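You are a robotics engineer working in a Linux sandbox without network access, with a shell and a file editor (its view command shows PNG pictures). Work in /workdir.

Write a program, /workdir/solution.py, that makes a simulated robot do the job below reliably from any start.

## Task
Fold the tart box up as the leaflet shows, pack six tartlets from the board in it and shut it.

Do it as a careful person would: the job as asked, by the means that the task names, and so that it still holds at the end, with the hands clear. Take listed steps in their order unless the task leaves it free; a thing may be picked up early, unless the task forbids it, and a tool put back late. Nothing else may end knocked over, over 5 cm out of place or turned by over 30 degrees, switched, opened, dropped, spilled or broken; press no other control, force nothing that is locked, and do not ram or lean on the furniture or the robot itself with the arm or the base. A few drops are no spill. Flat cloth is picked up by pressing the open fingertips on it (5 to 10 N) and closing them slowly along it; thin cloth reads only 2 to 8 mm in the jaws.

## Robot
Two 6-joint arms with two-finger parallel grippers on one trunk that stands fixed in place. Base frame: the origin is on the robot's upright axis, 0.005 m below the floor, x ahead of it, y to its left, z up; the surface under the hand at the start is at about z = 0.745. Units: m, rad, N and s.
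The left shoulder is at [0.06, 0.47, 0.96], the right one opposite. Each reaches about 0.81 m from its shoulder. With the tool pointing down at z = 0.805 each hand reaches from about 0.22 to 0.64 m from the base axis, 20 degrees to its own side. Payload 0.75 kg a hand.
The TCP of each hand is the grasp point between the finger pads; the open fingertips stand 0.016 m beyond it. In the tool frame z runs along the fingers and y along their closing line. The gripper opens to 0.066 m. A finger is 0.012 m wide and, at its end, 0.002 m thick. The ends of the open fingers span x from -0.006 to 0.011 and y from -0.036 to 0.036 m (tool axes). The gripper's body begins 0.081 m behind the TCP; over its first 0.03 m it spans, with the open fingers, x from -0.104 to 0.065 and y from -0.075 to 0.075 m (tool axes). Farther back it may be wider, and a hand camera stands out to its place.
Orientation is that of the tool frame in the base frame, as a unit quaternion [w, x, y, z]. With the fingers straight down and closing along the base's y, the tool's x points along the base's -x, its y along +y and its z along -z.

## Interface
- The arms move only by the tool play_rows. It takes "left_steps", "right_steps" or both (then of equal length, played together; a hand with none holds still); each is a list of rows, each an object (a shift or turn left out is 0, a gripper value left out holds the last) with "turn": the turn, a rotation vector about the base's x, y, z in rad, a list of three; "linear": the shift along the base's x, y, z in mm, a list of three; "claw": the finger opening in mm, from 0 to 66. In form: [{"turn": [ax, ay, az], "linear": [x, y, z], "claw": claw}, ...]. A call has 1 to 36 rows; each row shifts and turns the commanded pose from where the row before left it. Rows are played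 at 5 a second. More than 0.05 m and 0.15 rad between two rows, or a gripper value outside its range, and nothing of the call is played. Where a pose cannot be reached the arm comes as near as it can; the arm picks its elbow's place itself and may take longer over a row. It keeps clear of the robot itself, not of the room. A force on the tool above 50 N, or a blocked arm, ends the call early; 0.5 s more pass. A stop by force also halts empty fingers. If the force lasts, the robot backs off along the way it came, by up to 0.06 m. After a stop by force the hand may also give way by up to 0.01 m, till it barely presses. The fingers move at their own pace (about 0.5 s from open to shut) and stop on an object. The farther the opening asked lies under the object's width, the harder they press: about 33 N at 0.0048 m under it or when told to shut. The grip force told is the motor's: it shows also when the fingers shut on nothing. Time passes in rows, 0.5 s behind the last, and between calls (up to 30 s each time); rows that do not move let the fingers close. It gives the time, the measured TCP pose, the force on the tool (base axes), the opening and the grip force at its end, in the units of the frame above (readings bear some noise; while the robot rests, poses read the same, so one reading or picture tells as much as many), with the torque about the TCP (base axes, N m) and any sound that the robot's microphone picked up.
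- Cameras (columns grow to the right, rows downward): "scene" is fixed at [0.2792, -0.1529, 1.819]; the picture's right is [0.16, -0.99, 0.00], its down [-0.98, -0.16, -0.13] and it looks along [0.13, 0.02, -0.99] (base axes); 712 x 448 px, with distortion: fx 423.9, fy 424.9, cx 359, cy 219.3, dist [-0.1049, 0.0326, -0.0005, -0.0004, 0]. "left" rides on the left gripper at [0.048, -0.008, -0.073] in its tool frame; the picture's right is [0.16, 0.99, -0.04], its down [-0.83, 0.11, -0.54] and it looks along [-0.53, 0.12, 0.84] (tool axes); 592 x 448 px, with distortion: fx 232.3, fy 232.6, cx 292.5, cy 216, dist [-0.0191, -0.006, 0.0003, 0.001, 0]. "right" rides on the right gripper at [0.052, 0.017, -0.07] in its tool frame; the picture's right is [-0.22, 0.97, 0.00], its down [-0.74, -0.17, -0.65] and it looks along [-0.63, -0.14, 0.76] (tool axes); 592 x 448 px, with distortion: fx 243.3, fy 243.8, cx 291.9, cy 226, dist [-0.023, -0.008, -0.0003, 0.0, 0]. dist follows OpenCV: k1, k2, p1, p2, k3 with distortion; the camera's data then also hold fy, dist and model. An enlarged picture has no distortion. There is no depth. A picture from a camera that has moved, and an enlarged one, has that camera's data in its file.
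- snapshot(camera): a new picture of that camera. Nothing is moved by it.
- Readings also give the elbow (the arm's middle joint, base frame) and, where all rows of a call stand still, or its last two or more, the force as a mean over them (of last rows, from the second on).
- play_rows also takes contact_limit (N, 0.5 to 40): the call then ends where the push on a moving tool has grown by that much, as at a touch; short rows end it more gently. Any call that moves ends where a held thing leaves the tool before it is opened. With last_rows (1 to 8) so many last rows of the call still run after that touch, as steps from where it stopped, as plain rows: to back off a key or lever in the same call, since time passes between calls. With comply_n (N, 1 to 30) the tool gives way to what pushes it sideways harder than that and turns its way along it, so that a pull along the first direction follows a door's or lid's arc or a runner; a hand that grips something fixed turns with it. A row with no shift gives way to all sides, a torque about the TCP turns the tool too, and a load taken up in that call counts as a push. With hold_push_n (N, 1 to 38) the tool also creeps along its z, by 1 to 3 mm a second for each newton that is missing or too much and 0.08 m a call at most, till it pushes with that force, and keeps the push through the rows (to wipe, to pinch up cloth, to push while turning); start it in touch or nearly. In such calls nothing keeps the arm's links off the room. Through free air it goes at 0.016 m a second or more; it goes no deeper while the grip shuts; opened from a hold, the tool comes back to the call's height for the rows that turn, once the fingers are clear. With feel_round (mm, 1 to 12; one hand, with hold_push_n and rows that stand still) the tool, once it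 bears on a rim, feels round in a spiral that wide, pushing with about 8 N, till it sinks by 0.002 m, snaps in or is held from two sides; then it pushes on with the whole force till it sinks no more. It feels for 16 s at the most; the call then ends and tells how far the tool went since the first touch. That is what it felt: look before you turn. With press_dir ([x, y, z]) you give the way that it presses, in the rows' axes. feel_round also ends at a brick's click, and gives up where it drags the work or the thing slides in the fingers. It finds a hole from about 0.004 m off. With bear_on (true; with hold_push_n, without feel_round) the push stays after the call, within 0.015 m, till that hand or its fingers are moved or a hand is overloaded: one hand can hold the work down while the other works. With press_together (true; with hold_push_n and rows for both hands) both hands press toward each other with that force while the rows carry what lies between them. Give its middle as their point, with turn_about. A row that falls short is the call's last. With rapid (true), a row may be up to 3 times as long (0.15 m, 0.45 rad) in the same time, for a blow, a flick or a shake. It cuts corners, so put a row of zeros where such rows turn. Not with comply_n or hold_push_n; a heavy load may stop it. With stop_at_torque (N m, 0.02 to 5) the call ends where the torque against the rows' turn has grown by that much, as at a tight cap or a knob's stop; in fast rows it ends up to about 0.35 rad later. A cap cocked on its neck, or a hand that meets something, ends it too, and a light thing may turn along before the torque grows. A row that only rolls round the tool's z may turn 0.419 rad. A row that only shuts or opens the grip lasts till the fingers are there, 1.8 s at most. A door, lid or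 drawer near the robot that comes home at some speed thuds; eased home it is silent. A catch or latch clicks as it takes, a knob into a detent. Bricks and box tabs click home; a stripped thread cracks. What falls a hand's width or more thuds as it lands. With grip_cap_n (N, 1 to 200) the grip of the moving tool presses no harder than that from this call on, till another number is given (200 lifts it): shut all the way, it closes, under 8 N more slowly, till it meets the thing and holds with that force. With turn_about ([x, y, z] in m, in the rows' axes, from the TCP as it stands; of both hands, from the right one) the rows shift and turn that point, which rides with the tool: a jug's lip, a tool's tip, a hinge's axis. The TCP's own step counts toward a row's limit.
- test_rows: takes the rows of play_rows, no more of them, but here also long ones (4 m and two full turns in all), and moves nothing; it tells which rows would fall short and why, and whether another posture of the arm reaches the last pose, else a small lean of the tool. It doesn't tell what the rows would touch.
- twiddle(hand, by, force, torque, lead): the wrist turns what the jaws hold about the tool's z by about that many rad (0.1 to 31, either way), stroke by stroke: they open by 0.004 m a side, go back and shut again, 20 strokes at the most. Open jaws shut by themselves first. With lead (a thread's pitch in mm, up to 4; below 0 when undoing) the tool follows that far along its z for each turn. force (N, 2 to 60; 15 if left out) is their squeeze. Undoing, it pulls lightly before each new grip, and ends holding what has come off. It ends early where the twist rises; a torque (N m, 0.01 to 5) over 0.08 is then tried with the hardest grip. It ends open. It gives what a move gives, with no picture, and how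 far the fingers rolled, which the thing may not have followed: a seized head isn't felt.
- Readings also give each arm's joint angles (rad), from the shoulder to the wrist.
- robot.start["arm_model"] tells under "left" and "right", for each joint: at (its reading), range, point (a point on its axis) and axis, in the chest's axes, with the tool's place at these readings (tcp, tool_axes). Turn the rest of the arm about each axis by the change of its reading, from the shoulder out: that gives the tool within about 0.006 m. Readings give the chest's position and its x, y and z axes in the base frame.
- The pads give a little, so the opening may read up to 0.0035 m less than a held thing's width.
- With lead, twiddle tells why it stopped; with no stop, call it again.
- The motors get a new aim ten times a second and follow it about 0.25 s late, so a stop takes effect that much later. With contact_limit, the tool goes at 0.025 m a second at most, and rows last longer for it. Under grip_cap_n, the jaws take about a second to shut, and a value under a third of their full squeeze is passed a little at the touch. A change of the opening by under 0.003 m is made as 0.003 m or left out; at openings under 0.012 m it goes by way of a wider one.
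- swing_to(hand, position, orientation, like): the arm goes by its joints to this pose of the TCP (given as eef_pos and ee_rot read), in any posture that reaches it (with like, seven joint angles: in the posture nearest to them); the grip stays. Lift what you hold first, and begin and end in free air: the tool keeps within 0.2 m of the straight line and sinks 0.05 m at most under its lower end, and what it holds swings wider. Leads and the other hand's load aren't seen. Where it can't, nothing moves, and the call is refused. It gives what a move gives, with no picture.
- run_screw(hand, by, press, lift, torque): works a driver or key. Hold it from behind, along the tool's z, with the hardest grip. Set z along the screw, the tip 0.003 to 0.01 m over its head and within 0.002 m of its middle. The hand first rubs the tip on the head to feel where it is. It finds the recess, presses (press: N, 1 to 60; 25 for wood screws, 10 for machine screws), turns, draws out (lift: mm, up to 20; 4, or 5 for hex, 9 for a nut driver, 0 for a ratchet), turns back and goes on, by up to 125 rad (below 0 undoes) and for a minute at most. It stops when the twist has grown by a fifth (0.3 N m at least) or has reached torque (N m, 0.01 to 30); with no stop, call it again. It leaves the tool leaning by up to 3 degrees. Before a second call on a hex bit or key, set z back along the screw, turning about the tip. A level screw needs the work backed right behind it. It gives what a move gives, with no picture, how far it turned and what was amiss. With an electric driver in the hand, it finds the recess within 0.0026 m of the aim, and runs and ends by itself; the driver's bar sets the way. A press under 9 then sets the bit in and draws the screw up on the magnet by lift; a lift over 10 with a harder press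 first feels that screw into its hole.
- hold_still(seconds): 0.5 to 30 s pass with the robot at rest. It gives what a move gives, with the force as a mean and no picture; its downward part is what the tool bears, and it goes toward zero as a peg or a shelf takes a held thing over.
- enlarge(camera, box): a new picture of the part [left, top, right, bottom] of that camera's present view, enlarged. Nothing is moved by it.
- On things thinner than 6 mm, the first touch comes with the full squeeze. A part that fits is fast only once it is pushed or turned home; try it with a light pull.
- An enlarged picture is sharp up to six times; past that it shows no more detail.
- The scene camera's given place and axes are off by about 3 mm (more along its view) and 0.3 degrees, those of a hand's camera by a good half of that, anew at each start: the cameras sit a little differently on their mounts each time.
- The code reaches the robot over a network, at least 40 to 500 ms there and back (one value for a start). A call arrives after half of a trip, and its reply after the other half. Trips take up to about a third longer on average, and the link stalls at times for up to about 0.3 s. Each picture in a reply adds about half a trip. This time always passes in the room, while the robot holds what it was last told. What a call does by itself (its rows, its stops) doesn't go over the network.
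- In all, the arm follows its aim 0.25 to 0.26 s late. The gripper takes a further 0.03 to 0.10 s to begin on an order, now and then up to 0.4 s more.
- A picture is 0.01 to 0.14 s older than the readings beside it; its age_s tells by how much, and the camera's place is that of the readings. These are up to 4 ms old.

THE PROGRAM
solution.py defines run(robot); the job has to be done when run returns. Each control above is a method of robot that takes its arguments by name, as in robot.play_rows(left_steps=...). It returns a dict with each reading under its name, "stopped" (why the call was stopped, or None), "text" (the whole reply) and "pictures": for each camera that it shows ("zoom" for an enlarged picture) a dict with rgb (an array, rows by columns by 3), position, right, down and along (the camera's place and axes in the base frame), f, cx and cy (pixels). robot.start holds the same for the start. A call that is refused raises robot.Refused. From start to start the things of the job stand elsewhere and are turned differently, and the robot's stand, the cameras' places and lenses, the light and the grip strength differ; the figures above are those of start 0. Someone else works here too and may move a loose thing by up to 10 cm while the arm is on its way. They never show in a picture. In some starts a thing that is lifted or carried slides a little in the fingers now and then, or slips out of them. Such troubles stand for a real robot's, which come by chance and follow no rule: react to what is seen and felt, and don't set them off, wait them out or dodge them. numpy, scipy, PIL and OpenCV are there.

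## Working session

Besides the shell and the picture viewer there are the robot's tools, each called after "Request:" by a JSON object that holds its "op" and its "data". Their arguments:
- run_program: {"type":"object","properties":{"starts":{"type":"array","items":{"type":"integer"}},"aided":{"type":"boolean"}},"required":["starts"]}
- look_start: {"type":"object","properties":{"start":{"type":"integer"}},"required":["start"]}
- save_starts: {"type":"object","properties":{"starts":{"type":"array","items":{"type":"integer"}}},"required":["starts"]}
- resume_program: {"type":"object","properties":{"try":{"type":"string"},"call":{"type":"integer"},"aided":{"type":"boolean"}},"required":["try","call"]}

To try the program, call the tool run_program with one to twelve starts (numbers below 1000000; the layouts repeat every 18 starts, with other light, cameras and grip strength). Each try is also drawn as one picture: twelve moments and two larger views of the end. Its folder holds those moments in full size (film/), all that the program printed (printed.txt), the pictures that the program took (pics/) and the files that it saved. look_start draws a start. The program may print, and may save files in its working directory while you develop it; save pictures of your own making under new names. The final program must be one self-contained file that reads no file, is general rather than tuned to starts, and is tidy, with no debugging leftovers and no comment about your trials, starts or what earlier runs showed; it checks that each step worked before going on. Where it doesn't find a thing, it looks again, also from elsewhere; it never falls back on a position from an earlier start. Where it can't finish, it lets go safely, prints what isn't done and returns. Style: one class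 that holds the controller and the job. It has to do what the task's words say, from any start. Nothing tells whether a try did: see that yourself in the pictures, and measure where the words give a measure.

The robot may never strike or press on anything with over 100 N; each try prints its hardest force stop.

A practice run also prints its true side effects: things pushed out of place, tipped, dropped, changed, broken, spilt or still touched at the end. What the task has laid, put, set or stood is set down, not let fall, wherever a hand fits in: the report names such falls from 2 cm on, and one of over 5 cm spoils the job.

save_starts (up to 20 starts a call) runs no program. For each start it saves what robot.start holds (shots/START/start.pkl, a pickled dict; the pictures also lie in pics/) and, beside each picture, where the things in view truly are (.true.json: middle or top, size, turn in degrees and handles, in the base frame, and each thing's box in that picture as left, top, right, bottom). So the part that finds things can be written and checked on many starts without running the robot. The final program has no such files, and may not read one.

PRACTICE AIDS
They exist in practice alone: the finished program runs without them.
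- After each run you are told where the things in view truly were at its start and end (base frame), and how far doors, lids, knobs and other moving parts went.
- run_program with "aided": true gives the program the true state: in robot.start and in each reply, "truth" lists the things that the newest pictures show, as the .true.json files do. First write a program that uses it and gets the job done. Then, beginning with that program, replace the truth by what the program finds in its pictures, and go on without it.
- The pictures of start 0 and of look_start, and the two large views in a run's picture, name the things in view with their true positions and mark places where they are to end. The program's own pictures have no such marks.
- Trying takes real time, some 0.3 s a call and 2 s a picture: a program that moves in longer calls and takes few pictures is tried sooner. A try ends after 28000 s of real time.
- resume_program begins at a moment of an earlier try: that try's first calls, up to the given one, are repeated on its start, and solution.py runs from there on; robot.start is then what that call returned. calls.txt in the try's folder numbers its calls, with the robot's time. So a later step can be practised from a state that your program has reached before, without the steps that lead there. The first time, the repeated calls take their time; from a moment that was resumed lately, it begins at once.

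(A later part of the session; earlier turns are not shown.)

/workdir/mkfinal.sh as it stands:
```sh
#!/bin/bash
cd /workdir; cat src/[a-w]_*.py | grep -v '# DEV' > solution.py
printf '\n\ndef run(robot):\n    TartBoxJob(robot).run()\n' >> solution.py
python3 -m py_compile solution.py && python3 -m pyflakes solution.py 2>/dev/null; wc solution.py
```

View /tmp/m.png

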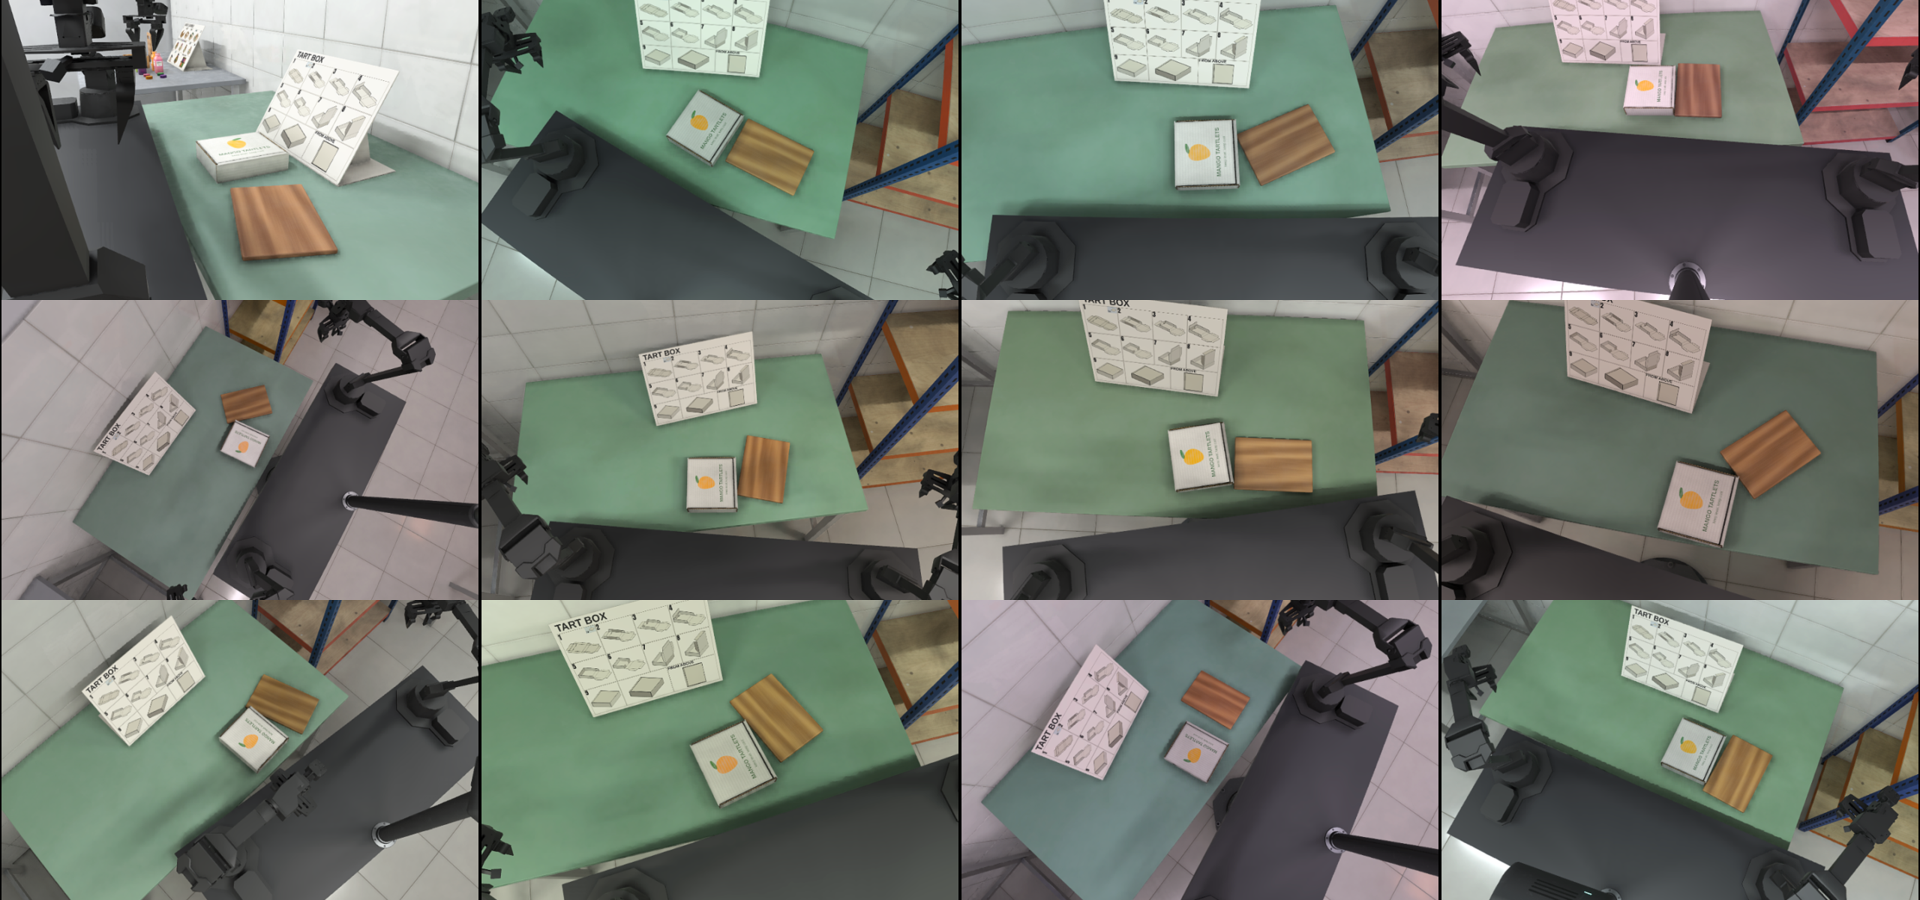

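```bash
cd /workdir; cat src/d_see.py src/g_front.py
```

```text
    # ---- Seeing

    def picture(self, camera, reply=None):
        pictures = (reply or self.call("snapshot", camera=camera))["pictures"]
        picture = dict(pictures.get("zoom") or pictures[camera], camera=camera)
        picture["smooth"] = cv2.GaussianBlur(picture["rgb"].astype(np.float32), (0, 0), 0.7)
        eye, axes = np.array(picture["position"]) * 1000, np.c_[picture["right"], picture["down"], picture["along"]]
        if camera in HANDS:
            tcp, tool = self.read_pose(camera)
            picture["motors"], eye, axes = self.motors(camera), (eye - tcp) @ tool, tool.T @ axes
        picture["mount"] = eye, axes
        return picture

    def close_up(self, places, margin):
        """An enlarged scene picture of some places and their surroundings."""
        whole = self.overview
        eye, axes = self.camera(whole)
        pixels = project(whole, (places - eye) @ axes)
        margin *= whole["f"] / (eye[2] - self.table)
        box = np.clip([pixels.min(0) - margin, pixels.max(0) + margin], 0, whole["rgb"].shape[1::-1])
        return self.picture("scene", self.call("enlarge", camera="scene", box=box.astype(int).ravel().tolist()))

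    def camera(self, picture, errors=None):
        """The true place and axes of the camera that took a picture."""
        eye, axes = picture["mount"]
        if picture["camera"] not in HANDS:
            return eye, axes
        errors = self.errors[picture["camera"]] if errors is None else errors
        tcp, tool = self.pose(picture["camera"], picture["motors"], errors)
        return tcp + tool @ (eye + errors[9:12]), tool @ turn(np.radians(errors[12:])) @ axes

    def shadow(self, points):
        """The places on the table that these points hide from the scene camera."""
        eye = self.camera(self.overview)[0]
        return eye + (points - eye) * (eye[2] - self.table) / np.maximum(eye[2] - points[:, 2:], 1)

    def box_frame(self, box=None):
        x, y, yaw = self.box if box is None else box
        return vec(x, y, self.table), about(Z, yaw)

    def box_outline(self):
        origin, axes = self.box_frame()
        return origin + place_points(panel_frames(self.angles), RIM_PANEL, RIM_POINT) @ axes.T

    def seen_from_box(self, camera, box=None):
        origin, axes = self.box_frame(box)
        return (camera[0] - origin) @ axes, axes.T @ camera[1]

    def top_view(self, picture, height=0.0, grid=GRID):
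        """The picture laid onto a grid of places, at a height over the table."""
        eye, axes = self.camera(picture)
        points = (np.dstack([grid, np.full(grid.shape[:2], self.table + height)]) - eye) @ axes
        return sample(picture["smooth"], project(picture, points)) * (points[..., 2:] > 0.5 * np.linalg.norm(points, axis=2)[..., None])

    def table_and_card(self, picture):
        """Which cells of GRID show bare table, and which show something white."""
        view = self.top_view(picture)
        green, light = greenness(view), view[..., 1]
        middle = (abs(GRID - (470, 200)) < (200, 500)).all(2) & (light > 60)
        table_green = np.percentile(green[middle], 85)
        table_light = np.median(light[middle & (abs(green - table_green) < 0.04)])
        bright = middle & (light > table_light) & (green < table_green - 0.08) & (green > table_green - 0.4)
        card_green = np.median(green[bright]) if bright.any() else table_green - 0.25
        share = (green - card_green) / (table_green - card_green)
        return (share > 0.55) & (light > 0.45 * table_light), (abs(share) < 0.45) & (light > 0.75 * table_light)

    def search_box(self, picture, within, turned):
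        """The place and yaw, so near the present ones, at which the box's plan best covers something white with table around it."""
        table, card = (mask.astype(np.float32) for mask in self.table_and_card(picture))
        frames, best = panel_frames(self.angles), (-np.inf, None)
        for yaw in self.box[2] + np.arange(-turned, turned, 3):
            shape = np.zeros((191, 191), np.float32)
            for name, (axes, shift) in frames.items():
                corners = (panel_edges(PANELS[name][3])[0] @ axes.T + shift) @ about(Z, yaw).T
                cv2.fillConvexPoly(shape, np.round(corners[:, 1::-1] / CELL + 95).astype(np.int32), 1)
            border = cv2.dilate(shape, np.ones((9, 9))) - shape
            score = sum(cv2.filter2D(image, -1, kernel, borderType=cv2.BORDER_CONSTANT)
                        for image, kernel in ((0.3 * card - 2 * table, shape), (table - 3 * card, border)))
            score[np.linalg.norm(GRID - self.box[:2], axis=2) > within] = -np.inf
            if score.max() > best[0]:
                best = score.max(), vec(*GRID[np.unravel_index(score.argmax(), score.shape)], yaw)
        return best[1]

    def find_blank(self):
        """Find the flat blank; its known size also gives the table's height."""
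        def model(x, picture):
            eye, axes = self.seen_from_box(self.camera(picture), x[:3])
            return eye - Z * x[3], axes, {}

        table = self.table
        for view in self.searching_views():
            self.box = np.zeros(3)
            self.box = self.search_box(view, np.inf, 180)
            for enlarged in (False, True):
                picture = self.close_up(self.box_outline(), 25) if enlarged else self.picture("scene")
                x, good, bad = fit_outline([picture], model, np.r_[self.box, 0], vec(15, 15, 4, 8), (8, 5, 3, 2))
                self.box, self.table = x[:3], self.table + x[3]
            print("blank", self.box, round(self.table, 1), good, bad)  # DEV
            if good > 2 * bad + 50:
                return
            self.table = table
        raise Trouble("the flat box is not to be seen")

    def calibration_views(self, hand, count):
        """Poses from which the hand's camera sees the blank, picked to tell the most about the arm's errors."""
        origin, box_axes = self.box_frame()
        marks = origin + RIM_POINT[(abs(RIM_POINT[:, :2] - (0, 75)) > (120, 255)).any(1)][::5] @ box_axes.T
        picture, random, options = self.picture(hand, self.robot.start), np.random.default_rng(0), []
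        for _ in range(6000):
            at = vec(random.uniform(*LANE), origin[1] + random.uniform(-330, 330), self.table + random.uniform(100, 170))
            along = unit(origin + box_axes @ vec(random.uniform(-90, 90), random.uniform(-170, 300), 0) - at - Z * 90)
            point = waypoint(at, tool_axes(along, about(Z, random.uniform(0, 360))[0]), 66, speed=0)
            if along[2] > -cos(42) or at[0] - 200 * along[0] > LANE[1] + 50 or not self.can_reach(hand, point, 0.3):
                continue
            picture["motors"] = self.joints(hand, point["tcp"], point["axes"])
            cameras = [self.camera(picture, errors) for errors in np.r_[np.zeros((1, 15)), np.diag(ARM_ERRORS) / 100]]
            pixels = np.array([project(picture, (marks - eye) @ axes) for eye, axes in cameras])
            shown = (abs(pixels[0] - (296, 105)) < (270, 85)).all(1) & (unit(marks - cameras[0][0]) @ cameras[0][1][:, 2] > 0.6)
            if shown.sum() >= 14:
                slope = (pixels[1:] - pixels[0])[:, shown].reshape(15, -1) * 100 / np.sqrt(shown.sum())
                options.append((slope @ slope.T, picture["motors"], point))
            if len(options) == 150:
                break
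        known, chosen = np.eye(15), []
        for _ in range(min(count, len(options))):
            chosen.append(options.pop(int(np.argmax([np.linalg.slogdet(known + option[0])[1] for option in options]))))
            known += chosen[-1][0]
        q = self.motors(hand)
        while chosen:
            _, q, point = chosen.pop(int(np.argmin([abs(option[1] - q).max() for option in chosen])))
            yield point

    def calibrate(self, hand, count):
        """Learn the arm's errors from pictures of the flat blank."""
        def model(errors, picture):
            return *self.seen_from_box(self.camera(picture, errors)), {}

        pictures = []
        for point in list(self.calibration_views(hand, count)):
            self.travel(hand, point)
            pictures.append(self.picture(hand))
        errors, good, bad = fit_outline(pictures, model, self.errors[hand], ARM_ERRORS, (40, 30, 20, 12, 6, 3, 3), np.zeros(15))
        self.errors[hand] = errors
        self.wanted[hand] = self.pose(hand)
        print(hand, errors.round(2), good, bad)  # DEV

    def at(self, place, along, closing, claw, box=None, push=(0, 0, 0), **more):
        """A waypoint given in the box's frame."""
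        origin, axes = self.box_frame(box)
        return waypoint(origin + axes @ place, axes @ tool_axes(along, closing), claw, push=axes @ push, **more)

    def fit_box(self, pictures, loose):
        """The box's place and its loose creases' angles that fit the pictures, and how many outline points fit and don't."""
        def model(x, picture):
            return *self.seen_from_box(self.camera(picture), x[:3]), {**self.angles, **dict(zip(loose, x[3:]))}

        start = np.r_[self.box, [self.angles[name] for name in loose]]
        return fit_outline(pictures, model, start, vec(8, 8, 2, *loose.values()), (30, 20, 12, 8, 4, 3))

    def view_from_above(self, place, height):
        """A picture of a place on the table from the nearer hand's camera."""
        hand = min(HANDS, key=lambda name: np.linalg.norm(SHOULDER[name][:2] - place))
        self.hover(hand, vec(*place, self.table), [about(Z, yaw)[0] for yaw in range(0, 360, 45)], height)
        picture = self.picture(hand)
        self.park(hand)
        return picture

    def searching_views(self):
        """Pictures of the whole table: from the scene camera, and then from a hand's if the hands are free."""
        yield self.picture("scene")
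        yield self.picture("scene")
        if all(map(self.is_parked, HANDS)):
            yield self.view_from_above(vec(400, 200), 330)

    def look(self, loose=(), hands=()):
        """Correct the box's place, and the angles of the loose creases (name: how far each may be off).

        If no hand is on the box and it isn't where it was left, it is sought round about. Returns the pictures that were used.
        """
        def fit(bonus=0):
            pictures = [self.close_up(self.box_outline(), 40)] + [self.picture(hand) for hand in hands]
            x, good, bad = self.fit_box(pictures, loose)
            return dict(score=2 * good - bad + bonus, good=good, bad=bad, x=x, pictures=pictures)

        loose, before = dict(loose), self.box
        best, views = fit(60), self.searching_views()
        while best["good"] < 0.8 * best["bad"] + 10 and not np.any(list(self.push.values())) and (view := next(views, None)):
            print("search", best["good"], best["bad"])  # DEV
            self.box = self.search_box(view, 220, 60)
            best, self.box = max(best, fit(), key=lambda found: found["score"]), before
        self.counts = best["good"], best["bad"]  # DEV
        if best["good"] < 0.3 * best["bad"] + 20:
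            if all(map(self.is_parked, HANDS)):
                raise Trouble("the box is not to be seen")
        else:
            self.box = best["x"][:3]
            self.angles.update(zip(loose, best["x"][3:]))
        return best["pictures"]

    def edge_angle(self, picture, name, least_fit):
        """A flap's angle, from where its cut edge shows as a brown line. That of a flat flap doesn't show."""
        parent, out = PANELS[name][:2]
        edge = (RIM_PANEL == list(PANELS).index(name)) & (RIM_OUT @ (PANELS[parent][1] if name.endswith("ear") else out) > 0.5)
        eye, axes = self.seen_from_box(self.camera(picture))
        width = int(4 * picture["f"] / eye[2]) * 2 + 1
        brown = cv2.GaussianBlur(np.log((picture["smooth"][..., 0] + 8) / (picture["smooth"][..., 2] + 8)), (0, 0), width / 10)
        lines = cv2.GaussianBlur(cv2.morphologyEx(brown, cv2.MORPH_TOPHAT, np.ones((width, width))), (0, 0), width / 8)
        angles = np.arange(6.0, 126)
        points = np.array([place_points(panel_frames({**self.angles, name: angle}), RIM_PANEL[edge], RIM_POINT[edge]) for angle in angles])
        fit = sample(lines, project(picture, (points - eye) @ axes)).mean(1)
        print("edge", "".join(w[0] for w in name.split()), angles[fit.argmax()], round(fit.max(), 3))  # DEV
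        fit *= fit > np.where(angles < 60, least_fit, 0.05)     # from above, a flat flap's crease looks like a faint upright edge
        return angles[fit.argmax()] if fit.any() else 0.0

    def inspect(self, *flaps):
        """With the hands out of the way, see where the box is and how far these flaps stay folded."""
        self.park(*HANDS)
        picture = self.look(dict.fromkeys(flaps, 10))[0]
        for name in flaps:
            if name.endswith(("side", "ear", "wing")):
                middle = self.box_outline()[RIM_PANEL == list(PANELS).index(name), :2].mean(0)
                self.angles[name] = self.edge_angle(picture, name, 0.05) or self.edge_angle(self.view_from_above(middle, 180), name, 0.013)

    def still_folded(self, creases, sprung):
        """Whether the box's outline shows these creases square rather than at their sprung angles."""
        def fit(angles):
            self.angles.update(zip(creases, angles))
            _, good, bad = self.fit_box([picture], creases)
            print("fit", angles, good, bad)  # DEV
            return good / (good + bad + 20) - 0.04 * (angles is sprung)

        middle = self.box_frame()[0][None]
        picture = self.close_up(np.r_[middle, middle + Z * 130], 170)
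        best = max((sprung, [90] * len(creases)), key=fit)
        self.angles.update(zip(creases, best))
        return best is not sprung

    def insist(self, step, enough, *flaps):
        """Do a step again and again till its flaps are seen to stay folded far enough."""
        self.vigour = dict.fromkeys(HANDS, 1.0)
        for _ in range(3):
            unfolded = [name for name in flaps if self.angles[name] < enough]
            if not unfolded:
                return
            try:
                step(*unfolded)
            except Trouble as trouble:
                print(f"Trouble folding the {unfolded[0]}: {trouble}")
                self.let_go()
            self.inspect(*flaps)
        if any(self.angles[name] < enough - 4 for name in flaps):
            raise Trouble(f"the {flaps[0]} won't stay folded")

    # ---- The sides and the front

    def fold_side(self, name):
        self.carry(name, *FRONT_STEPS)
        self.raise_flap(name, 44)
        self.carry(name, *FRONT_STEPS)
        self.crease(name)

    def fold_sides(self):
        for name in sorted(SIDE_WALLS, key=lambda name: self.flap(name)["effort"]):
            self.insist(self.fold_side, 70, name)

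    def leaning(self, hand, lean, aside=0.0):
        """The way the fingers point, in the box's frame, when a hand leans back towards its shoulder."""
        origin, axes = self.box_frame()
        return unit((origin - SHOULDER[hand]) * (1, 1, 0)) @ axes @ about(Z, -aside) * sin(lean) - Z * cos(lean)

    def ear_ways(self, name, far=158):
        """Ways for the left hand to twist an ear in by its free end. Its side leans out, so that the ear clears the base."""
        wall, out, _, corners = PANELS[name]
        up = PANELS[wall][1]

        def twisting(first, sense):
            angles = np.r_[np.linspace(first, far, 12), far, np.linspace(far, rest_angle(far), 8)]
            way = pinching([self.astride(name, {wall: 82, name: angle}, (up * 127.5 + out * (abs(corners[1][1]) - 17))[:2], -up, sense)
                            for angle in angles], 40 if first == self.angles[name] else 54)
            # Where the wrist can't turn all the way, the open hand pushes the ear through the first part.
            aside = self.box_frame()[1] @ (up * 0.8 - out * 0.14) * (first - self.angles[name])
            return [shifted(point, aside) for point in way[:2]] + [dict(way[1], speed=8)] + way[2:]

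        return [twisting(first, sense) for first in (self.angles[name], max(self.angles[name], 52)) for sense in (1, -1)]

    def fold_front_ear(self, name):
        """The right hand presses the blank down while the left folds the ear."""
        def pressing(x, y, along, sense):
            return [self.at(vec(0, y, height) - PANELS[PANELS[name][0]][1] * x, along, np.cross(along, Z) * sense, 0, push=-Z * press, speed=5)
                    for height, press in ((70, 0), (12, 0), (CARD, 0), (CARD, 5), (CARD, 11))]

        self.see_tartlets()
        self.carry(name, "front")
        way, hold = self.best_ways(left=self.ear_ways(name), right=[
            pressing(x, y, self.leaning("right", lean, aside), sense) for x, y in ((0, -170), (20, -170), (40, -170), (75, -170), (50, -146), (72, -146))
            for lean in range(28, 53, 4) for aside in (-15, 0, 15) for sense in (1, -1)])
        self.follow("right", hold, within=4)
        self.follow("left", way)
        self.angles[name] = 82
        self.move(right=hold[:0:-1])

    def fold_front_ears(self):
        for side in SIDES.values():
            self.insist(self.fold_front_ear, 74, side + " front ear")

    def over_front_wall(self, steps, sense, lean):
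        """One fingertip `inside` the front wall's crease at a height, the other one outside."""
        return [dict(self.at(vec(55, inside - 86.5, height), -Z * cos(lean) + X * sin(lean), Y * sense, claw, finger=sense,
                             gap=max(claw, inside), push=-Z * press, speed=5), hold=(sense, lean)) for inside, height, claw, press in steps]

    def tipped(self, grip, edge, degrees):
        """Where a hand that grips the box must go to tip it over one of its bottom edges."""
        origin, axes = self.box_frame()
        pivot, tilt = origin + axes @ edge, about(axes @ unit(np.cross(Z, edge)), degrees)
        return dict(grip, tcp=pivot + tilt @ (grip["tcp"] - pivot), axes=tilt @ grip["axes"], push=np.zeros(3), speed=5)

    def roll_front_wall(self):
        """The left hand tips the box; the right gets a finger under the front wall, stands it up and rolls it over.

        Returns the way by which that finger eases off and presses again.
        """
        def sweep(first, last):
            steps = [(back - 135, 70, 0, 0), (back - 120, 9, 0, 0), (-88, 11, 0, 0)]
            steps += [(-84 * cos(a), 84 * sin(a), 2 * sin(a), 2 * cos(a)) for a in range(18, 91, 12)]
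            steps += [(11, 81, 4, -2), (20, 74, 3, -4), (25, 64, 2, -6), (27, 55, 1, -8), (27, 50, 1, -8)]
            steps += [(24, 62, 0, 0), (28, 68, 0, 0), (23, 68, 0, 0), (27, 60, 2, -4), (29, 50, 3, -7)]
            return [self.at(vec(-68, s - 86.5, z), unit(last + (first - last) * np.clip(s / -80, 0, 1)), Y, 40, finger=-1,
                            push=vec(0, ahead, up), speed=8) for s, z, ahead, up in steps]

        def grip(flap):
            upright = self.on_wall(flap, 89, 28, speed=5)
            tipped = self.tipped(upright, X * 100, 9)
            return taking(self.on_wall(flap, self.angles["left side"], 28), 36) + [upright, tipped, shifted(tipped, self.box_frame()[1] @ Y * back)]

        # Where the finger has no room to come down before the blank, the box draws back for it.
        back = next((by for by in (0, 16) if all(on_grid(self.heights, on_boxes(self.box[None], x, y + by)) <= top
                                                 for x in (-98, -77, -56) for y, top in ((-215, 0), (-240, BOARD)))), 30)
        later = self.over_front_wall([(37, 45, 54, 0)], 1, -8)
        hold, way = self.best_ways(left=[grip(flap) for flap in self.flaps("left side") if flap["crease"][1] > 20 and abs(flap["skew"]) < 20],
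                                   right=[sweep(unit(vec(across, 0.72, -1)), self.leaning("right", lean, aside)) for across in (0, 0.3)
                                          for lean in range(35, 61, 5) for aside in (-20, -10, 0, 12, 20)], then_left=later)
        upright, tipped = hold[-3:-1]
        self.follow("left", hold)
        self.follow("right", way[:3])
        self.move([tipped] + [dict(upright, push=-Z * press) for press in (0, 10, 20)])
        self.move(right=way[3:-5])
        self.move(leaving(upright))
        if not self.still_folded({"front wall": 4, "wall top": 8}, (0, 15)):
            raise Trouble("the front wall has slipped off the finger")
        self.angles.update({"inner wall": 5, "left side": 90, "right side": 90, "left front ear": 90, "right front ear": 90})
        return way[-5:]

    def seat_far_ear(self, easing):
        """With the far side held upright and the right finger easing off, the far ear slips in under the front wall's top."""
        way = self.best_ways(left=[taking(self.on_wall(flap, 88, 28), 36) + [self.on_wall(flap, 92, 28, push=-Z * 20)]
                                   for flap in self.flaps("right side")])
        self.follow("left", way)
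        self.move(right=easing)
        self.move(leaving(way[-1]))

    def take_over_front_wall(self, easing):
        """The left hand sets a finger on the inner wall, which gives when nothing props it; then the right hand lifts off."""
        take = [(37, 110, 54, 0), (37, 58, 54, 0), (37, 49, 54, 4), (37, 40, 54, 4), (22, 10, 24, 4)]
        for _ in range(6):
            self.seat_far_ear(easing)
            way = self.best_ways(left=[self.over_front_wall(take, sense, lean) for sense in (1, -1) for lean in (-8, 0, 8)])[:-1]
            self.follow("left", way, within=2)
            if self.pose("left")[0][2] < way[-1]["tcp"][2] + 5.5:
                self.move(right=self.best_ways(right=[[shifted(easing[-1], self.box_frame()[1] @ by, push=Z) for by in ((-5, -2, 12), away)]
                                                      for away in ((-36, -22, 28), (-12, -35, 28))]))
                return way[0]["hold"]
            self.move(way[1::-1])
        raise Trouble("the inner wall won't turn down")

    def tuck_inner_wall(self, hold):
        """One finger of the left hand backs the front wall while the other turns the inner wall down to its slots."""
        down = [(36, 34, 48, 4), (34, 28, 40, 3), (30, 25, 32, 2), (26, 23, 27, 2), (23, 18, 23.5, 2), (22, 12, 23.5, 3), (22, 10, 23.5, 4)]
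        self.look()
        self.move(self.over_front_wall(down, *hold))
        # The tabs bind on the floor and creep on under a lasting squeeze, the faster the lower it is.
        for squeezes in range(30):
            gap = self.gap("left")
            if gap < 10.5:
                break
            if squeezes % 4 == 1:
                self.move(self.over_front_wall([(gap + 3, height, gap + 9, press) for height, press in ((12, 0), (12, 0), (6, 2), (6, 2), (6, 0))], *hold))
            self.move(self.over_front_wall([(gap - 5, 7 if squeezes else 14, 0, 0)] * 10, *hold))
        self.angles["inner wall"] = 90

    def press_tabs_home(self, hold):
        """While the left hand pinches the two walls together, the right presses on their top till both tabs have clicked."""
        def pressing(lean, aside):
            return [self.at(vec(-68, -74, height), self.leaning("right", lean, aside), Y, 40, finger=-1, push=vec(0, 0.15, -1) * press, speed=5)
                    for height, press in ((80, 0), (62, 0), (50, 0), (50, 8), (50, 16), (50, 24), (50, 32))]

        above, near, top, *presses = self.best_ways(right=[pressing(lean, aside) for lean in range(35, 61, 5) for aside in (-20, -10, 0, 12, 20)])
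        for _ in range(3):
            self.move(self.over_front_wall([(10, 9, 0, press) for press in (0, 8, 14, 14, 14)], *hold))
            self.settle("right", [dict(above, speed=0), near], 2)
            for press in presses:
                self.move(right=[dict(press, push=press["push"] / 2)] + [press] * 4)
                if self.clicks >= 2:
                    break
            self.move(self.over_front_wall([(10, 13, 0, 0), (11, 13, 12, 0), (14, 13, 18, 0)] + [(22, 13, 36, 0)] * 3, *hold))
            if self.clicks >= 2:
                break
            self.move(right=[top, near])
        self.move(self.over_front_wall([(22, 70, 36, 0)], *hold))
        self.move(right=[top, above])
        self.inspect("front wall")
        if self.clicks < 2:
            raise Trouble("the front wall's tabs won't click home")

    def fold_front_wall(self):
        if self.angles["front wall"] < 20 or not self.still_folded(FRONT_ANGLES, FRONT_SPRUNG):
            self.clicks = 0
        self.look(FRONT_ANGLES if self.angles["front wall"] > 20 else ())
        self.see_tartlets()
        self.carry("front")
        easing = self.roll_front_wall()
        self.look()
        hold = self.take_over_front_wall(easing)
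        self.tuck_inner_wall(hold)
        self.press_tabs_home(hold)
```

```bash
cd /workdir && cat src/h_back.py src/i_pack.py src/j_shut.py; cat dev/x1.py; cat mk.sh
```

```text
    # ---- The back and the lid

    def astride(self, name, angles, place, along, sense):
        """The fingertips shut on a panel. The place and the way they point are given as on the flat blank."""
        axes, shift = panel_frames(angles)[name]
        return self.at(axes @ vec(*place, CARD / 2) + shift, axes @ along, axes[:, 2] * sense, 0)

    def hold_box(self):
        """The right hand takes the near side by its front end, with its bulk turned away from the lid."""
        grips = [self.astride("left side", {"left side": 89}, (-130.5, -46), X * cos(lean) + Y * sin(lean), sense)
                 for sense in (1, -1) for lean in (35, 40)]
        way = self.best_ways(right=[taking(grip, 30) + [dict(grip, push=-Z * 12)] for grip in grips if grip["axes"][2, 0] > 0])
        self.follow("right", [dict(way[1], tcp=way[1]["tcp"] + Z * 45)] + way[1:])
        return way[-1]

    def release_box(self, grip):
        away = self.box_frame()[1] @ vec(-3, -16, 22)
        self.move(right=[backed(grip, 0, claw) for claw in (0, 30, 30)] + [dict(backed(grip, 0, 30), tcp=grip["tcp"] + away * k) for k in (1, (4, 4, 1))])

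    def fold_back_ears(self, *names):
        """One finger pushes each ear round and squeezes it against its side, which the other finger backs."""
        def squeezing(sign, sense, lean):
            steps = [(-18, 38, 32), (-18, 38, 32), (8, 36, 18), (22, 27, 16), (30, 12, 16), (33, -5, 16), (31, -18, 14), (25, -27, 10),
                     (17, -32, 6), (11, -34, 4), (7, -35, 3), (7, -35, 3)]
            steps += steps[:3:-1] + [(30, 12, 16)]
            return [self.at(vec(sign * (96.5 - inside), 83.3 + behind, 28 if 0 < k < len(steps) - 1 else 75), Y * -sin(lean) - Z * cos(lean),
                            X * sense, inside + outside - 2, finger=-sign * sense, speed=9) for k, (inside, behind, outside) in enumerate(steps)]

        grip = self.hold_box()
        self.look()
        for name in names:
            sign = PANELS[PANELS[name][0]][1][0]
            self.follow("left", self.best_ways(left=[squeezing(sign, sense, lean) for sense in (1, -1) for lean in (0, 12)]))
            self.angles[name] = 90
        self.release_box(grip)

    def fold_lid_wing(self, name):
        self.carry(name)
        self.raise_flap(name, 28)
        self.bend(self.flap(name), 174)

    def fold_lid_flap(self, name):
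        self.raise_flap(name, 28)
        self.bend(self.flap(name), 113)

    def raise_back_wall(self, name):
        """The right hand tips the box; the left gets a finger under the lid and swings it up, which creases the back wall."""
        def sweep(sense, lean, aside):
            steps = [(262, 80), (246, 9), (196, 9)] + [(194 * cos(a), 194 * sin(a)) for a in (*range(12, 93, 10), 96, *range(90, 29, -10))]
            return [self.at(vec(0, 86.5 + s, z), about(Z, aside) @ vec(0, -sin(lean), -cos(lean)), Y * sense, 64, finger=sense, speed=12)
                    for s, z in steps + [(205, 70), (245, 90)]]

        self.carry("back")
        grip = self.hold_box()
        self.look()
        way = self.best_ways(left=[sweep(sense, lean, aside) for sense in (1, -1) for lean in (40, 45) for aside in (0, 15, 30)])
        self.move(right=[self.tipped(grip, -Y * 88, 8)])
        self.follow("left", way[:3])
        if self.lag("left")[1] < -7:
            self.move(way[1::-1])
            self.move(right=[backed(grip, 0, 0)])
            raise Trouble("the finger doesn't get under the lid")
        self.move(right=[backed(grip, 0, 0), grip])
        self.move(way[3:])
        self.angles[name] = 28
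        self.release_box(grip)

    def fold_back(self):
        self.carry("back")
        self.insist(self.fold_back_ears, 86, "left back ear", "right back ear")
        self.mark("be")  # DEV
        for side in ("right", "left"):
            self.insist(self.fold_lid_wing, 88, side + " lid wing")
        self.insist(self.fold_lid_flap, 45, "lid flap")
        self.mark("flat")  # DEV
        self.insist(self.raise_back_wall, 12, "back wall")

    # ---- Packing

    def filling_fit(self, picture, floor, places, margin):
        """A grid around some places, and how well each point fits the round yellow filling of a tartlet standing at this height."""
        low, high = places[:, :2].min(0) - margin, places[:, :2].max(0) + margin
        grid = np.dstack(np.mgrid[low[0]:high[0], low[1]:high[1]])
        view = self.top_view(picture, floor + TARTLET_HEIGHT - 2, grid)
        slope = np.array(np.gradient(cv2.GaussianBlur(np.log(np.maximum(view @ vec(1, 1, -1), 0) + 20), (0, 0), 0.6)))
        offsets = np.mgrid[-25:26, -25:26]
        ring = np.exp(-(np.hypot(*offsets) - FILLING_RADIUS) ** 2 / 0.8)
        inwards = -offsets * ring / ring.sum() / FILLING_RADIUS
        fit = sum(cv2.filter2D(part / (np.hypot(*slope) + 0.02), -1, kernel) for part, kernel in zip(slope, inwards))
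        return grid, fit * (cv2.blur(yellowness(view), (25, 25)) > 0.18)

    def find_tartlets(self, picture, floor, places, margin):
        """The tartlets near some places that stand at about this height: x, y and the height of their foot over the table."""
        grid, fit = self.filling_fit(picture, floor, places, margin)
        peaks = (fit > FILLING_FIT) & (fit == cv2.dilate(fit, np.ones((41, 41))))
        found, eye = grid[peaks][np.argsort(-fit[peaks])], self.camera(picture)[0]
        feet = np.where(self.in_box(found), CARD, BOARD * on_grid(self.board, found))
        return np.c_[found + (found - eye[:2]) * ((floor - feet) / (eye[2] - self.table))[:, None], feet]

    def see_tartlets(self):
        """Map the table anew, and tell where the tartlets stand. Those that the scene camera doesn't show are sought from above."""
        def views():
            for margin in (100, 250):
                yield self.close_up(np.c_[area, np.full(len(area), self.table)], margin), BOARD, area, margin
            yield self.view_from_above(self.box[:2], 190), CARD, area[-1:], 130
            yield self.view_from_above(area.mean(0), 250), BOARD, area, 150

        self.map_table(self.picture("scene"))
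        area, tartlets = np.r_[GRID[self.board > 0], [self.box[:2]]], np.zeros((0, 3))
        for view in views():
            for tartlet in self.find_tartlets(*view):
                if (np.linalg.norm(tartlets - tartlet, axis=1) > 30).all():
                    tartlets = np.r_[tartlets, [tartlet]]
            if len(tartlets) >= len(SEATS):
                break
            print("only", len(tartlets))  # DEV
        tartlets = tartlets[:len(SEATS)]
        for tartlet in tartlets[~self.in_box(tartlets)]:
            self.heights[np.linalg.norm(GRID - tartlet[:2], axis=2) < TARTLET_RADIUS + 10] = tartlet[2] + TARTLET_HEIGHT
        return tartlets

    def in_box(self, places):
        return (abs((places[:, :2] - self.box[:2]) @ self.box_frame()[1][:2, :2]) < (96, 86)).all(1)

    def on_tartlet(self, place, yaw, lean, claw):
        """The fingers on both sides of a tartlet, the hand leaning about the line they close on."""
        axes = about(Z, yaw) @ about(Y, lean) @ tool_axes(-Z, Y)
        return waypoint(place + Z * (self.table + 19) + axes[:, 2] * 9.5, axes, claw, speed=12)

    def plan_transfer(self, tartlets, movable, goal, yaws):
        """The hand, the tartlet and the way of least effort to bring one of the movable tartlets to the goal."""
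        def cost(hand, place, yaw, lean, claw, others):
            point = self.on_tartlet(place, yaw, lean, claw)
            effort = self.effort(hand, [shifted(point, Z * (CARRY_HEIGHT - place[2])), point])
            if effort > 100 or self.joints(hand, point["tcp"], point["axes"], JOINT_GIVE) is None:
                return np.inf
            tops = np.c_[tartlets[others] + Z * (self.table + TARTLET_HEIGHT), np.full(others.sum(), TARTLET_RADIUS)]
            return effort + np.interp(finger_room(point, np.r_[tops, rim]), (-20, -2, 3, 10), (600, 60, 15, 0))

        rim, inside, plans = np.c_[self.box_outline(), np.ones(len(RIM_POINT))], self.in_box(tartlets), []
        endings = sorted((cost(hand, goal, yaw, lean, 57, ~(movable & inside)), hand, yaw, lean)
                         for hand in HANDS for yaw in yaws for lean in range(-36, 37, 9))
        for end_cost, hand, yaw, lean in endings:
            if end_cost < min([200] + [plan[0] for plan in plans]):
                for k in np.flatnonzero(movable):
                    opening, others = 58 if inside[k] else 66, np.arange(len(tartlets)) != k
                    passed = (np.linalg.norm(np.linspace(tartlets[k], goal, 40)[:, None] - tartlets[others], axis=2).min(0) < 42).sum()
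                    plans += [(end_cost + cost(hand, tartlets[k], yaw + twist, lean, opening, others) + abs(twist) / 20 + 8 * passed,
                               hand, k, yaw, twist, lean, opening) for twist in range(-165, 166, 15)]
        for total, hand, k, yaw, twist, lean, opening in sorted(plans)[:200]:
            stations = np.r_[[(*tartlets[k], yaw + twist)],
                             np.linspace((*tartlets[k, :2], CARRY_HEIGHT, yaw + twist), (*goal[:2], CARRY_HEIGHT, yaw), 6), [(*goal, yaw)]]
            way = [self.on_tartlet(station[:3], station[3], lean, TARTLET_GRIP) for station in stations]
            if total < 250 + 250 * inside[k] and self.effort(hand, way) < 100:
                print("transfer", hand, round(total), tartlets[k], round(yaw), twist, lean)  # DEV
                return hand, tartlets[k], way, opening
        return None

    def tartlet_offset(self, hand, place, least_fit=FILLING_FIT):
        """How far from a place the hand's camera sees a tartlet, or None. Its known size gives its height."""
        picture, found = self.picture(hand), []
        for rise in range(-9, 10):
            grid, fit = self.filling_fit(picture, place[2] + rise, place[None], 42)
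            fit *= np.linalg.norm(grid - place[:2], axis=2) < 16
            found.append((fit.max(), *(grid.reshape(-1, 2)[fit.argmax()] - place[:2]), rise))
        print("offset", np.round(max(found), 2).tolist())  # DEV
        return np.array(max(found)[1:]) if max(found)[0] > least_fit else None

    def holds_tartlet(self, hand):
        tcp, axes = self.pose(hand)
        middle, ring = tcp + axes @ vec(3, 0, 7.5), np.c_[cos(np.arange(0, 360, 20)), sin(np.arange(0, 360, 20))]
        view = self.top_view(self.picture(hand), middle[2] - self.table, middle[:2] + np.multiply.outer((4, 8, 12), ring))
        print("holds", np.percentile(yellowness(view) * 100, (10, 50)).round(), round(self.gap(hand), 1), self.reading[hand + "_grip_force"])  # DEV
        return self.reading[hand + "_grip_force"] > 0.6 or np.median(yellowness(view)) > 0.23

    def bring(self, hand, way):
        """Move with a tartlet. So light a grip is at times felt as lost, so the camera decides whether it is."""
        for _ in range(6):
            try:
                self.settle(hand, way, 2.5, carrying=True)
                return True
            except Trouble:
                self.move(**{hand: [shifted(self.here(hand), Z * max(45 - self.tip_height(hand), 0), claw=TARTLET_GRIP, speed=5)]})
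                if not self.holds_tartlet(hand):
                    return False
                way = way[np.argmin([np.linalg.norm(point["tcp"] - self.pose(hand)[0]) for point in way]):]
        self.settle(hand, way, 2.5)
        return True

    def transfer(self, hand, tartlet, way, opening, aside=np.zeros(3)):
        """Carry a tartlet along a way, low and lightly held, and tell whether it got there.

        It comes down `aside` of its goal, clear of its neighbours, and is then eased over.
        """
        self.approach(hand, [dict(way[1], claw=opening)] * 2)
        offset = self.tartlet_offset(hand, tartlet)
        if offset is None:
            return False
        way = [shifted(point, offset if k < 2 else offset * Z) for k, point in enumerate(way)]
        grasp = way[0]
        self.settle(hand, [shifted(grasp, Z * 20, claw=opening)], 2.5)
        nearer = self.tartlet_offset(hand, tartlet, 0.5)
        if nearer is None or np.linalg.norm((nearer - offset)[:2]) > 6:
            return False
        self.settle(hand, [dict(grasp, claw=opening)], 2.5)
        self.move(**{hand: [grasp] * 8}, grip_cap_n=2)
        down = shifted(way[-1], -self.lag(hand) * Z)
        held = (self.bring(hand, [shifted(grasp, Z * 24, speed=5)]) and self.holds_tartlet(hand)
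                and self.bring(hand, [*way[1:-2], shifted(way[-2], aside), shifted(down, aside + Z * 28)]) and self.holds_tartlet(hand)
                and self.bring(hand, [shifted(down, aside + Z * 5), shifted(down, Z * 4, speed=4)]))
        if held:
            self.move(**{hand: [dict(down, speed=2)]})
        released = dict(self.here(hand), claw=57)
        self.move(**{hand: [released] * 5})
        self.move(**{hand: [shifted(released, Z * 14, speed=4), self.aloft(hand, released)]})
        return held

    def pass_on(self, tartlets, movable):
        """Set a tartlet down on the part of the board that the other hand reaches."""
        spots = GRID[depth_in(self.board) > 34]
        spots = spots[(np.linalg.norm(spots[:, None] - tartlets[:, :2], axis=2) > 66).all(1)]
        for spot in spots[np.linalg.norm(spots - SHOULDER["left"][:2], axis=1).argsort()][:200:20]:
            plan = self.plan_transfer(tartlets, movable, np.r_[spot, BOARD], range(0, 360, 30))
            if plan:
                self.transfer(*plan)
                self.park(plan[0])
                return
        raise Trouble("no tartlet is in reach")

    def pack(self):
        """Fill the seats. Only a tartlet that was set down counts; one that slipped into the box is taken up again."""
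        if not self.filled.any():
            self.carry("packing")
        for _ in range(20):
            self.look({"back wall": 4})
            tartlets = self.see_tartlets()
            origin, axes = self.box_frame()
            seats = origin * (1, 1, 0) + SEATS @ axes.T
            seated = np.linalg.norm(tartlets[:, None] - seats, axis=2) < 16
            self.filled &= seated.any(0)
            if self.filled.all() or len(tartlets) != 6: print("tarts", ((tartlets - origin) @ axes)[self.in_box(tartlets), :2].round().astype(int).tolist(), len(tartlets))  # DEV
            if self.filled.all():
                return
            seat, loose = self.filled.argmin(), ~seated[:, self.filled].any(1)
            astray = loose & self.in_box(tartlets)
            plan = self.plan_transfer(tartlets, astray if astray.any() else loose, seats[seat], self.box[2] + vec(0, 180))
            if plan:
                self.filled[seat] = self.transfer(*plan, axes @ X * 6 * np.sign(SEATS[seat, 0]))
                self.park(plan[0])
            else:
                self.pass_on(tartlets, loose)
        raise Trouble("the tartlets are not all in the box")

    # ---- Shutting

    def lengthwise(self, hold, place, lean, gap=0.0, finger=0, push=(0, 0), speed=10):
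        """The front (-1) or rear (1) fingertip at a place (y, z) over the box's middle line, the hand leaning backwards."""
        sense, aside = hold
        along = (-Y * sin(lean) - Z * cos(lean)) * cos(aside) + X * sin(aside)
        return dict(self.at(vec(0, *place), along, (Y * cos(lean) - Z * sin(lean)) * sense, gap, finger=finger * sense, speed=speed,
                            push=vec(0, *push)), hold=hold, lean=lean)

    def backing(self, hold):
        """The left hand's way from the lid to behind the back wall."""
        return [self.lengthwise(hold, (y, z), lean) for y, z, lean in ((10, 120, 45), (112, 75, 25), (106, 28, 10), (94, 28, 10))]

    def lower_lid(self):
        """The right hand holds the box while the left swings the back wall up and the lid over."""
        def pressing(hold, above, span=110, gap=0):
            return self.lengthwise(hold, on_lid(above, span), 45, gap, -1, -2 * vec(sin(above), cos(above)))

        def swing(hold):
            under = (383, 60, 24), (343, 30, 24), (243, 50, 24), (223, 54, 36), (203, 58, 48), (183, 62, 60), (163, 60, 66), (135, 57, 66)
            over = (84, 75, 50), (76, 95, 30), (67, 110, 10), (58, 110, 0), (49, 110, 0), (28, 110, 0)
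            return [self.lengthwise(hold, (y, z), 45, gap, 1) for y, z, gap in under] + [pressing(hold, *step) for step in over]

        grip = self.hold_box()
        self.look()
        way = self.best_ways(left=[swing(hold) + self.backing(hold) for hold in LID_HOLDS])[:-5]
        hold = way[0]["hold"]
        self.follow("left", way, within=3)
        self.release_box(grip)
        # A box that slides ahead under the finger leaves its back wall leaning; the finger then follows it.
        for above in (28, 22, 18):
            self.move([pressing(hold, above + 10), pressing(hold, above)])
            self.angles.update({"back wall": 90, "lid": 90 - above})
            self.look(LID_ANGLES)
            if self.angles["back wall"] > 86:
                break
        return hold

    def tuck_lid_flap(self, behind):
        """The right hand takes the lid over by its front crease and folds the flap in, while the left backs the box."""
        def cornering(hold, lean, place, push=0.0, depth=29):
            """One fingertip on the flap, `depth` below the other one, which keeps the lid down."""
            return self.lengthwise(hold, place, lean, depth / sin(25 - lean) - 2, -1, (push, -2), speed=4)

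        def right(*place, **more):
            return cornering(way[0]["hold"], way[0]["lean"], *place, **more)

        def left(push=0.0):
            return self.lengthwise(behind, (94, 28), 10, push=(-push, 0), speed=4)

        def tucked(span):
            steps = np.c_[np.linspace((flap, 0), (105, 6), 8), (35, 35, 32, 32, 32, 29, 29, 29)]
            self.move([left(push) for push in steps[:, 1]], [right(on_lid_flap(25, angle, span), *more) for angle, *more in steps])
            for push in (6, 8, 11, 15):
                self.move([left(push)] * 2, [right(on_lid_flap(25, 105, span), push)] * 2)
                short = self.lag("right")[1] - self.lag("left")[1]
                print("tuck", push, self.lag("right") - self.lag("left"))  # DEV
                if short < 2:
                    break
            if short < -6 - push:
                raise Trouble("the finger has lost the lid's flap")
            if short < 5:
                self.move(right=[right(on_lid_flap(above, 103, span), push - 1) for above in (21, 18, 15, 12, 11)])
            return short < 5 and self.lag("right")[2] > -6

        way = self.best_ways(right=[[cornering((sense, aside), lean, on_lid_flap(above, 62), depth=35) for above in (50, 40, 25, 12)]
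                                    for sense in (1, -1) for aside in (0, 12, 24) for lean in (-32, -39, -45)])
        self.approach("right", [shifted(point, self.box_frame()[1] @ Y * -38, push=np.zeros(3)) for point in way])
        self.look({**LID_ANGLES, "lid flap": 15}, ["right"])
        flap = np.clip(self.angles["lid flap"] + 5, 63, 77)
        self.settle("right", [right(on_lid_flap(36, flap), depth=35)], 2.5)
        self.move(right=[right(on_lid_flap(above, flap), depth=35) for above in (30, 25)])
        self.move(self.backing(behind))
        for span in (25, 21, 28):
            if tucked(span):
                break
            self.move([left()], [right(on_lid_flap(above, angle), depth=35) for above, angle in ((25, 95), (27, flap), (30, flap - 8))])
        else:
            raise Trouble("the lid's flap won't go in behind the front wall")
        self.move([left(push) for push in (4, 2, 0)], [right((y, 54), push) for y, push in ((-76, 4), (-77, 2), (-78, 0))])
        self.angles.update({"lid": 79, "lid flap": 98})
        self.look({**LID_ANGLES, "lid flap": 25})
        self.move([self.lengthwise(behind, place, lean) for place, lean in (((106, 30), 10), ((108, 72), 20), (on_lid(22, 105), 35), (on_lid(9, 105), 35))])
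        self.move(right=[right((-86, 64)), dict(right((-125, 105)), speed=15)])

    def press_lid(self, behind):
        for above, push in (6, 3), (3, 3), (0, 3), (0, 5), (0, 7), (0, 10), (0, 14):
            self.move([self.lengthwise(behind, on_lid(above, 110), 35, push=(-push / 3, -push), speed=4)] * 2)
            ajar = self.tip_height("left") - on_lid(0, 110)[1]
            if not 0.5 < ajar < 18:
                break
        self.move([self.lengthwise(behind, on_lid(above, 110), 35, speed=4) for above in (0, 8)])

    def lid_is_shut(self):
        middle = self.box_frame()[0][None]
        self.angles.update(zip(LID_ANGLES, LID_SPRUNG))
        showing = self.find_tartlets(self.close_up(np.r_[middle, middle + Z * 130], 170), CARD, middle, 100)
        return len(showing) < 2 and self.still_folded(LID_ANGLES, LID_SPRUNG)

    def shut_lid(self):
        if self.angles["lid"] > 20 and self.lid_is_shut():
            way = self.best_ways(left=[[self.lengthwise(hold, on_lid(above, 105), 35) for above in (40, 18)] for hold in LID_HOLDS])
            self.follow("left", way)
            behind = way[0]["hold"]
        else:
            self.look(dict.fromkeys(LID_ANGLES, 12))
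            behind = self.lower_lid()
            self.tuck_lid_flap(behind)
        self.press_lid(behind)
        self.park(*HANDS)
        self.call("hold_still", seconds=5)
        if not self.lid_is_shut():
            raise Trouble("the lid springs open")
AIDED=False
QUIET|={'tuck_lid_flap','lower_lid','let_go','roll_front_wall'}
NAMES='cal sides ears front back packed shut'.split()
def exp(g):
    if not STATE: g.wake(*HANDS)
    k=NAMES.index({'be':'front','flat':'front'}.get(g.stage,g.stage))+1 if STATE else 0
    for n,(what,f) in list(zip(NAMES,g.steps()))[k:]:
        if not g.attempt(what,f): print('Not done',n); return
        g.mark(n)
#!/bin/bash
# usage: mk.sh exp.py [run-number mark]   (dev build; with run+mark embeds the saved state for resume_program)
cd /workdir; cat src/[a-w]_*.py dev/harness.py $1 > solution.py
if [ -n "$2" ]; then python3 - <<P >> solution.py
import zlib,glob,pickle,sys
d=sorted(glob.glob('runs/$2*'))[0]; b=open(d+'/state_$3.pkl','rb').read(); print('STATE=%r'%b); print(d,pickle.loads(zlib.decompress(b))['n'],file=sys.stderr)
P
fi
python3 -m py_compile solution.py
```

```bash
cd /workdir && ./mkfinal.sh && grep -n "DEV\|print(\|truth\|open(" solution.py | cut -c1-160; cp solution.py final_v1.py
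```

```text
 1764 11951 97985 solution.py
677:                    print(f"The {hand} hand is held up: {trouble}")
939:                print(f"Trouble folding the {unfolded[0]}: {trouble}")
1744:                print(f"Trouble {what}: {trouble}")
1758:                print("Not done:", ", ".join(what for what, _ in steps[number:]))
1760:        print("The box is folded, packed and shut.")
```

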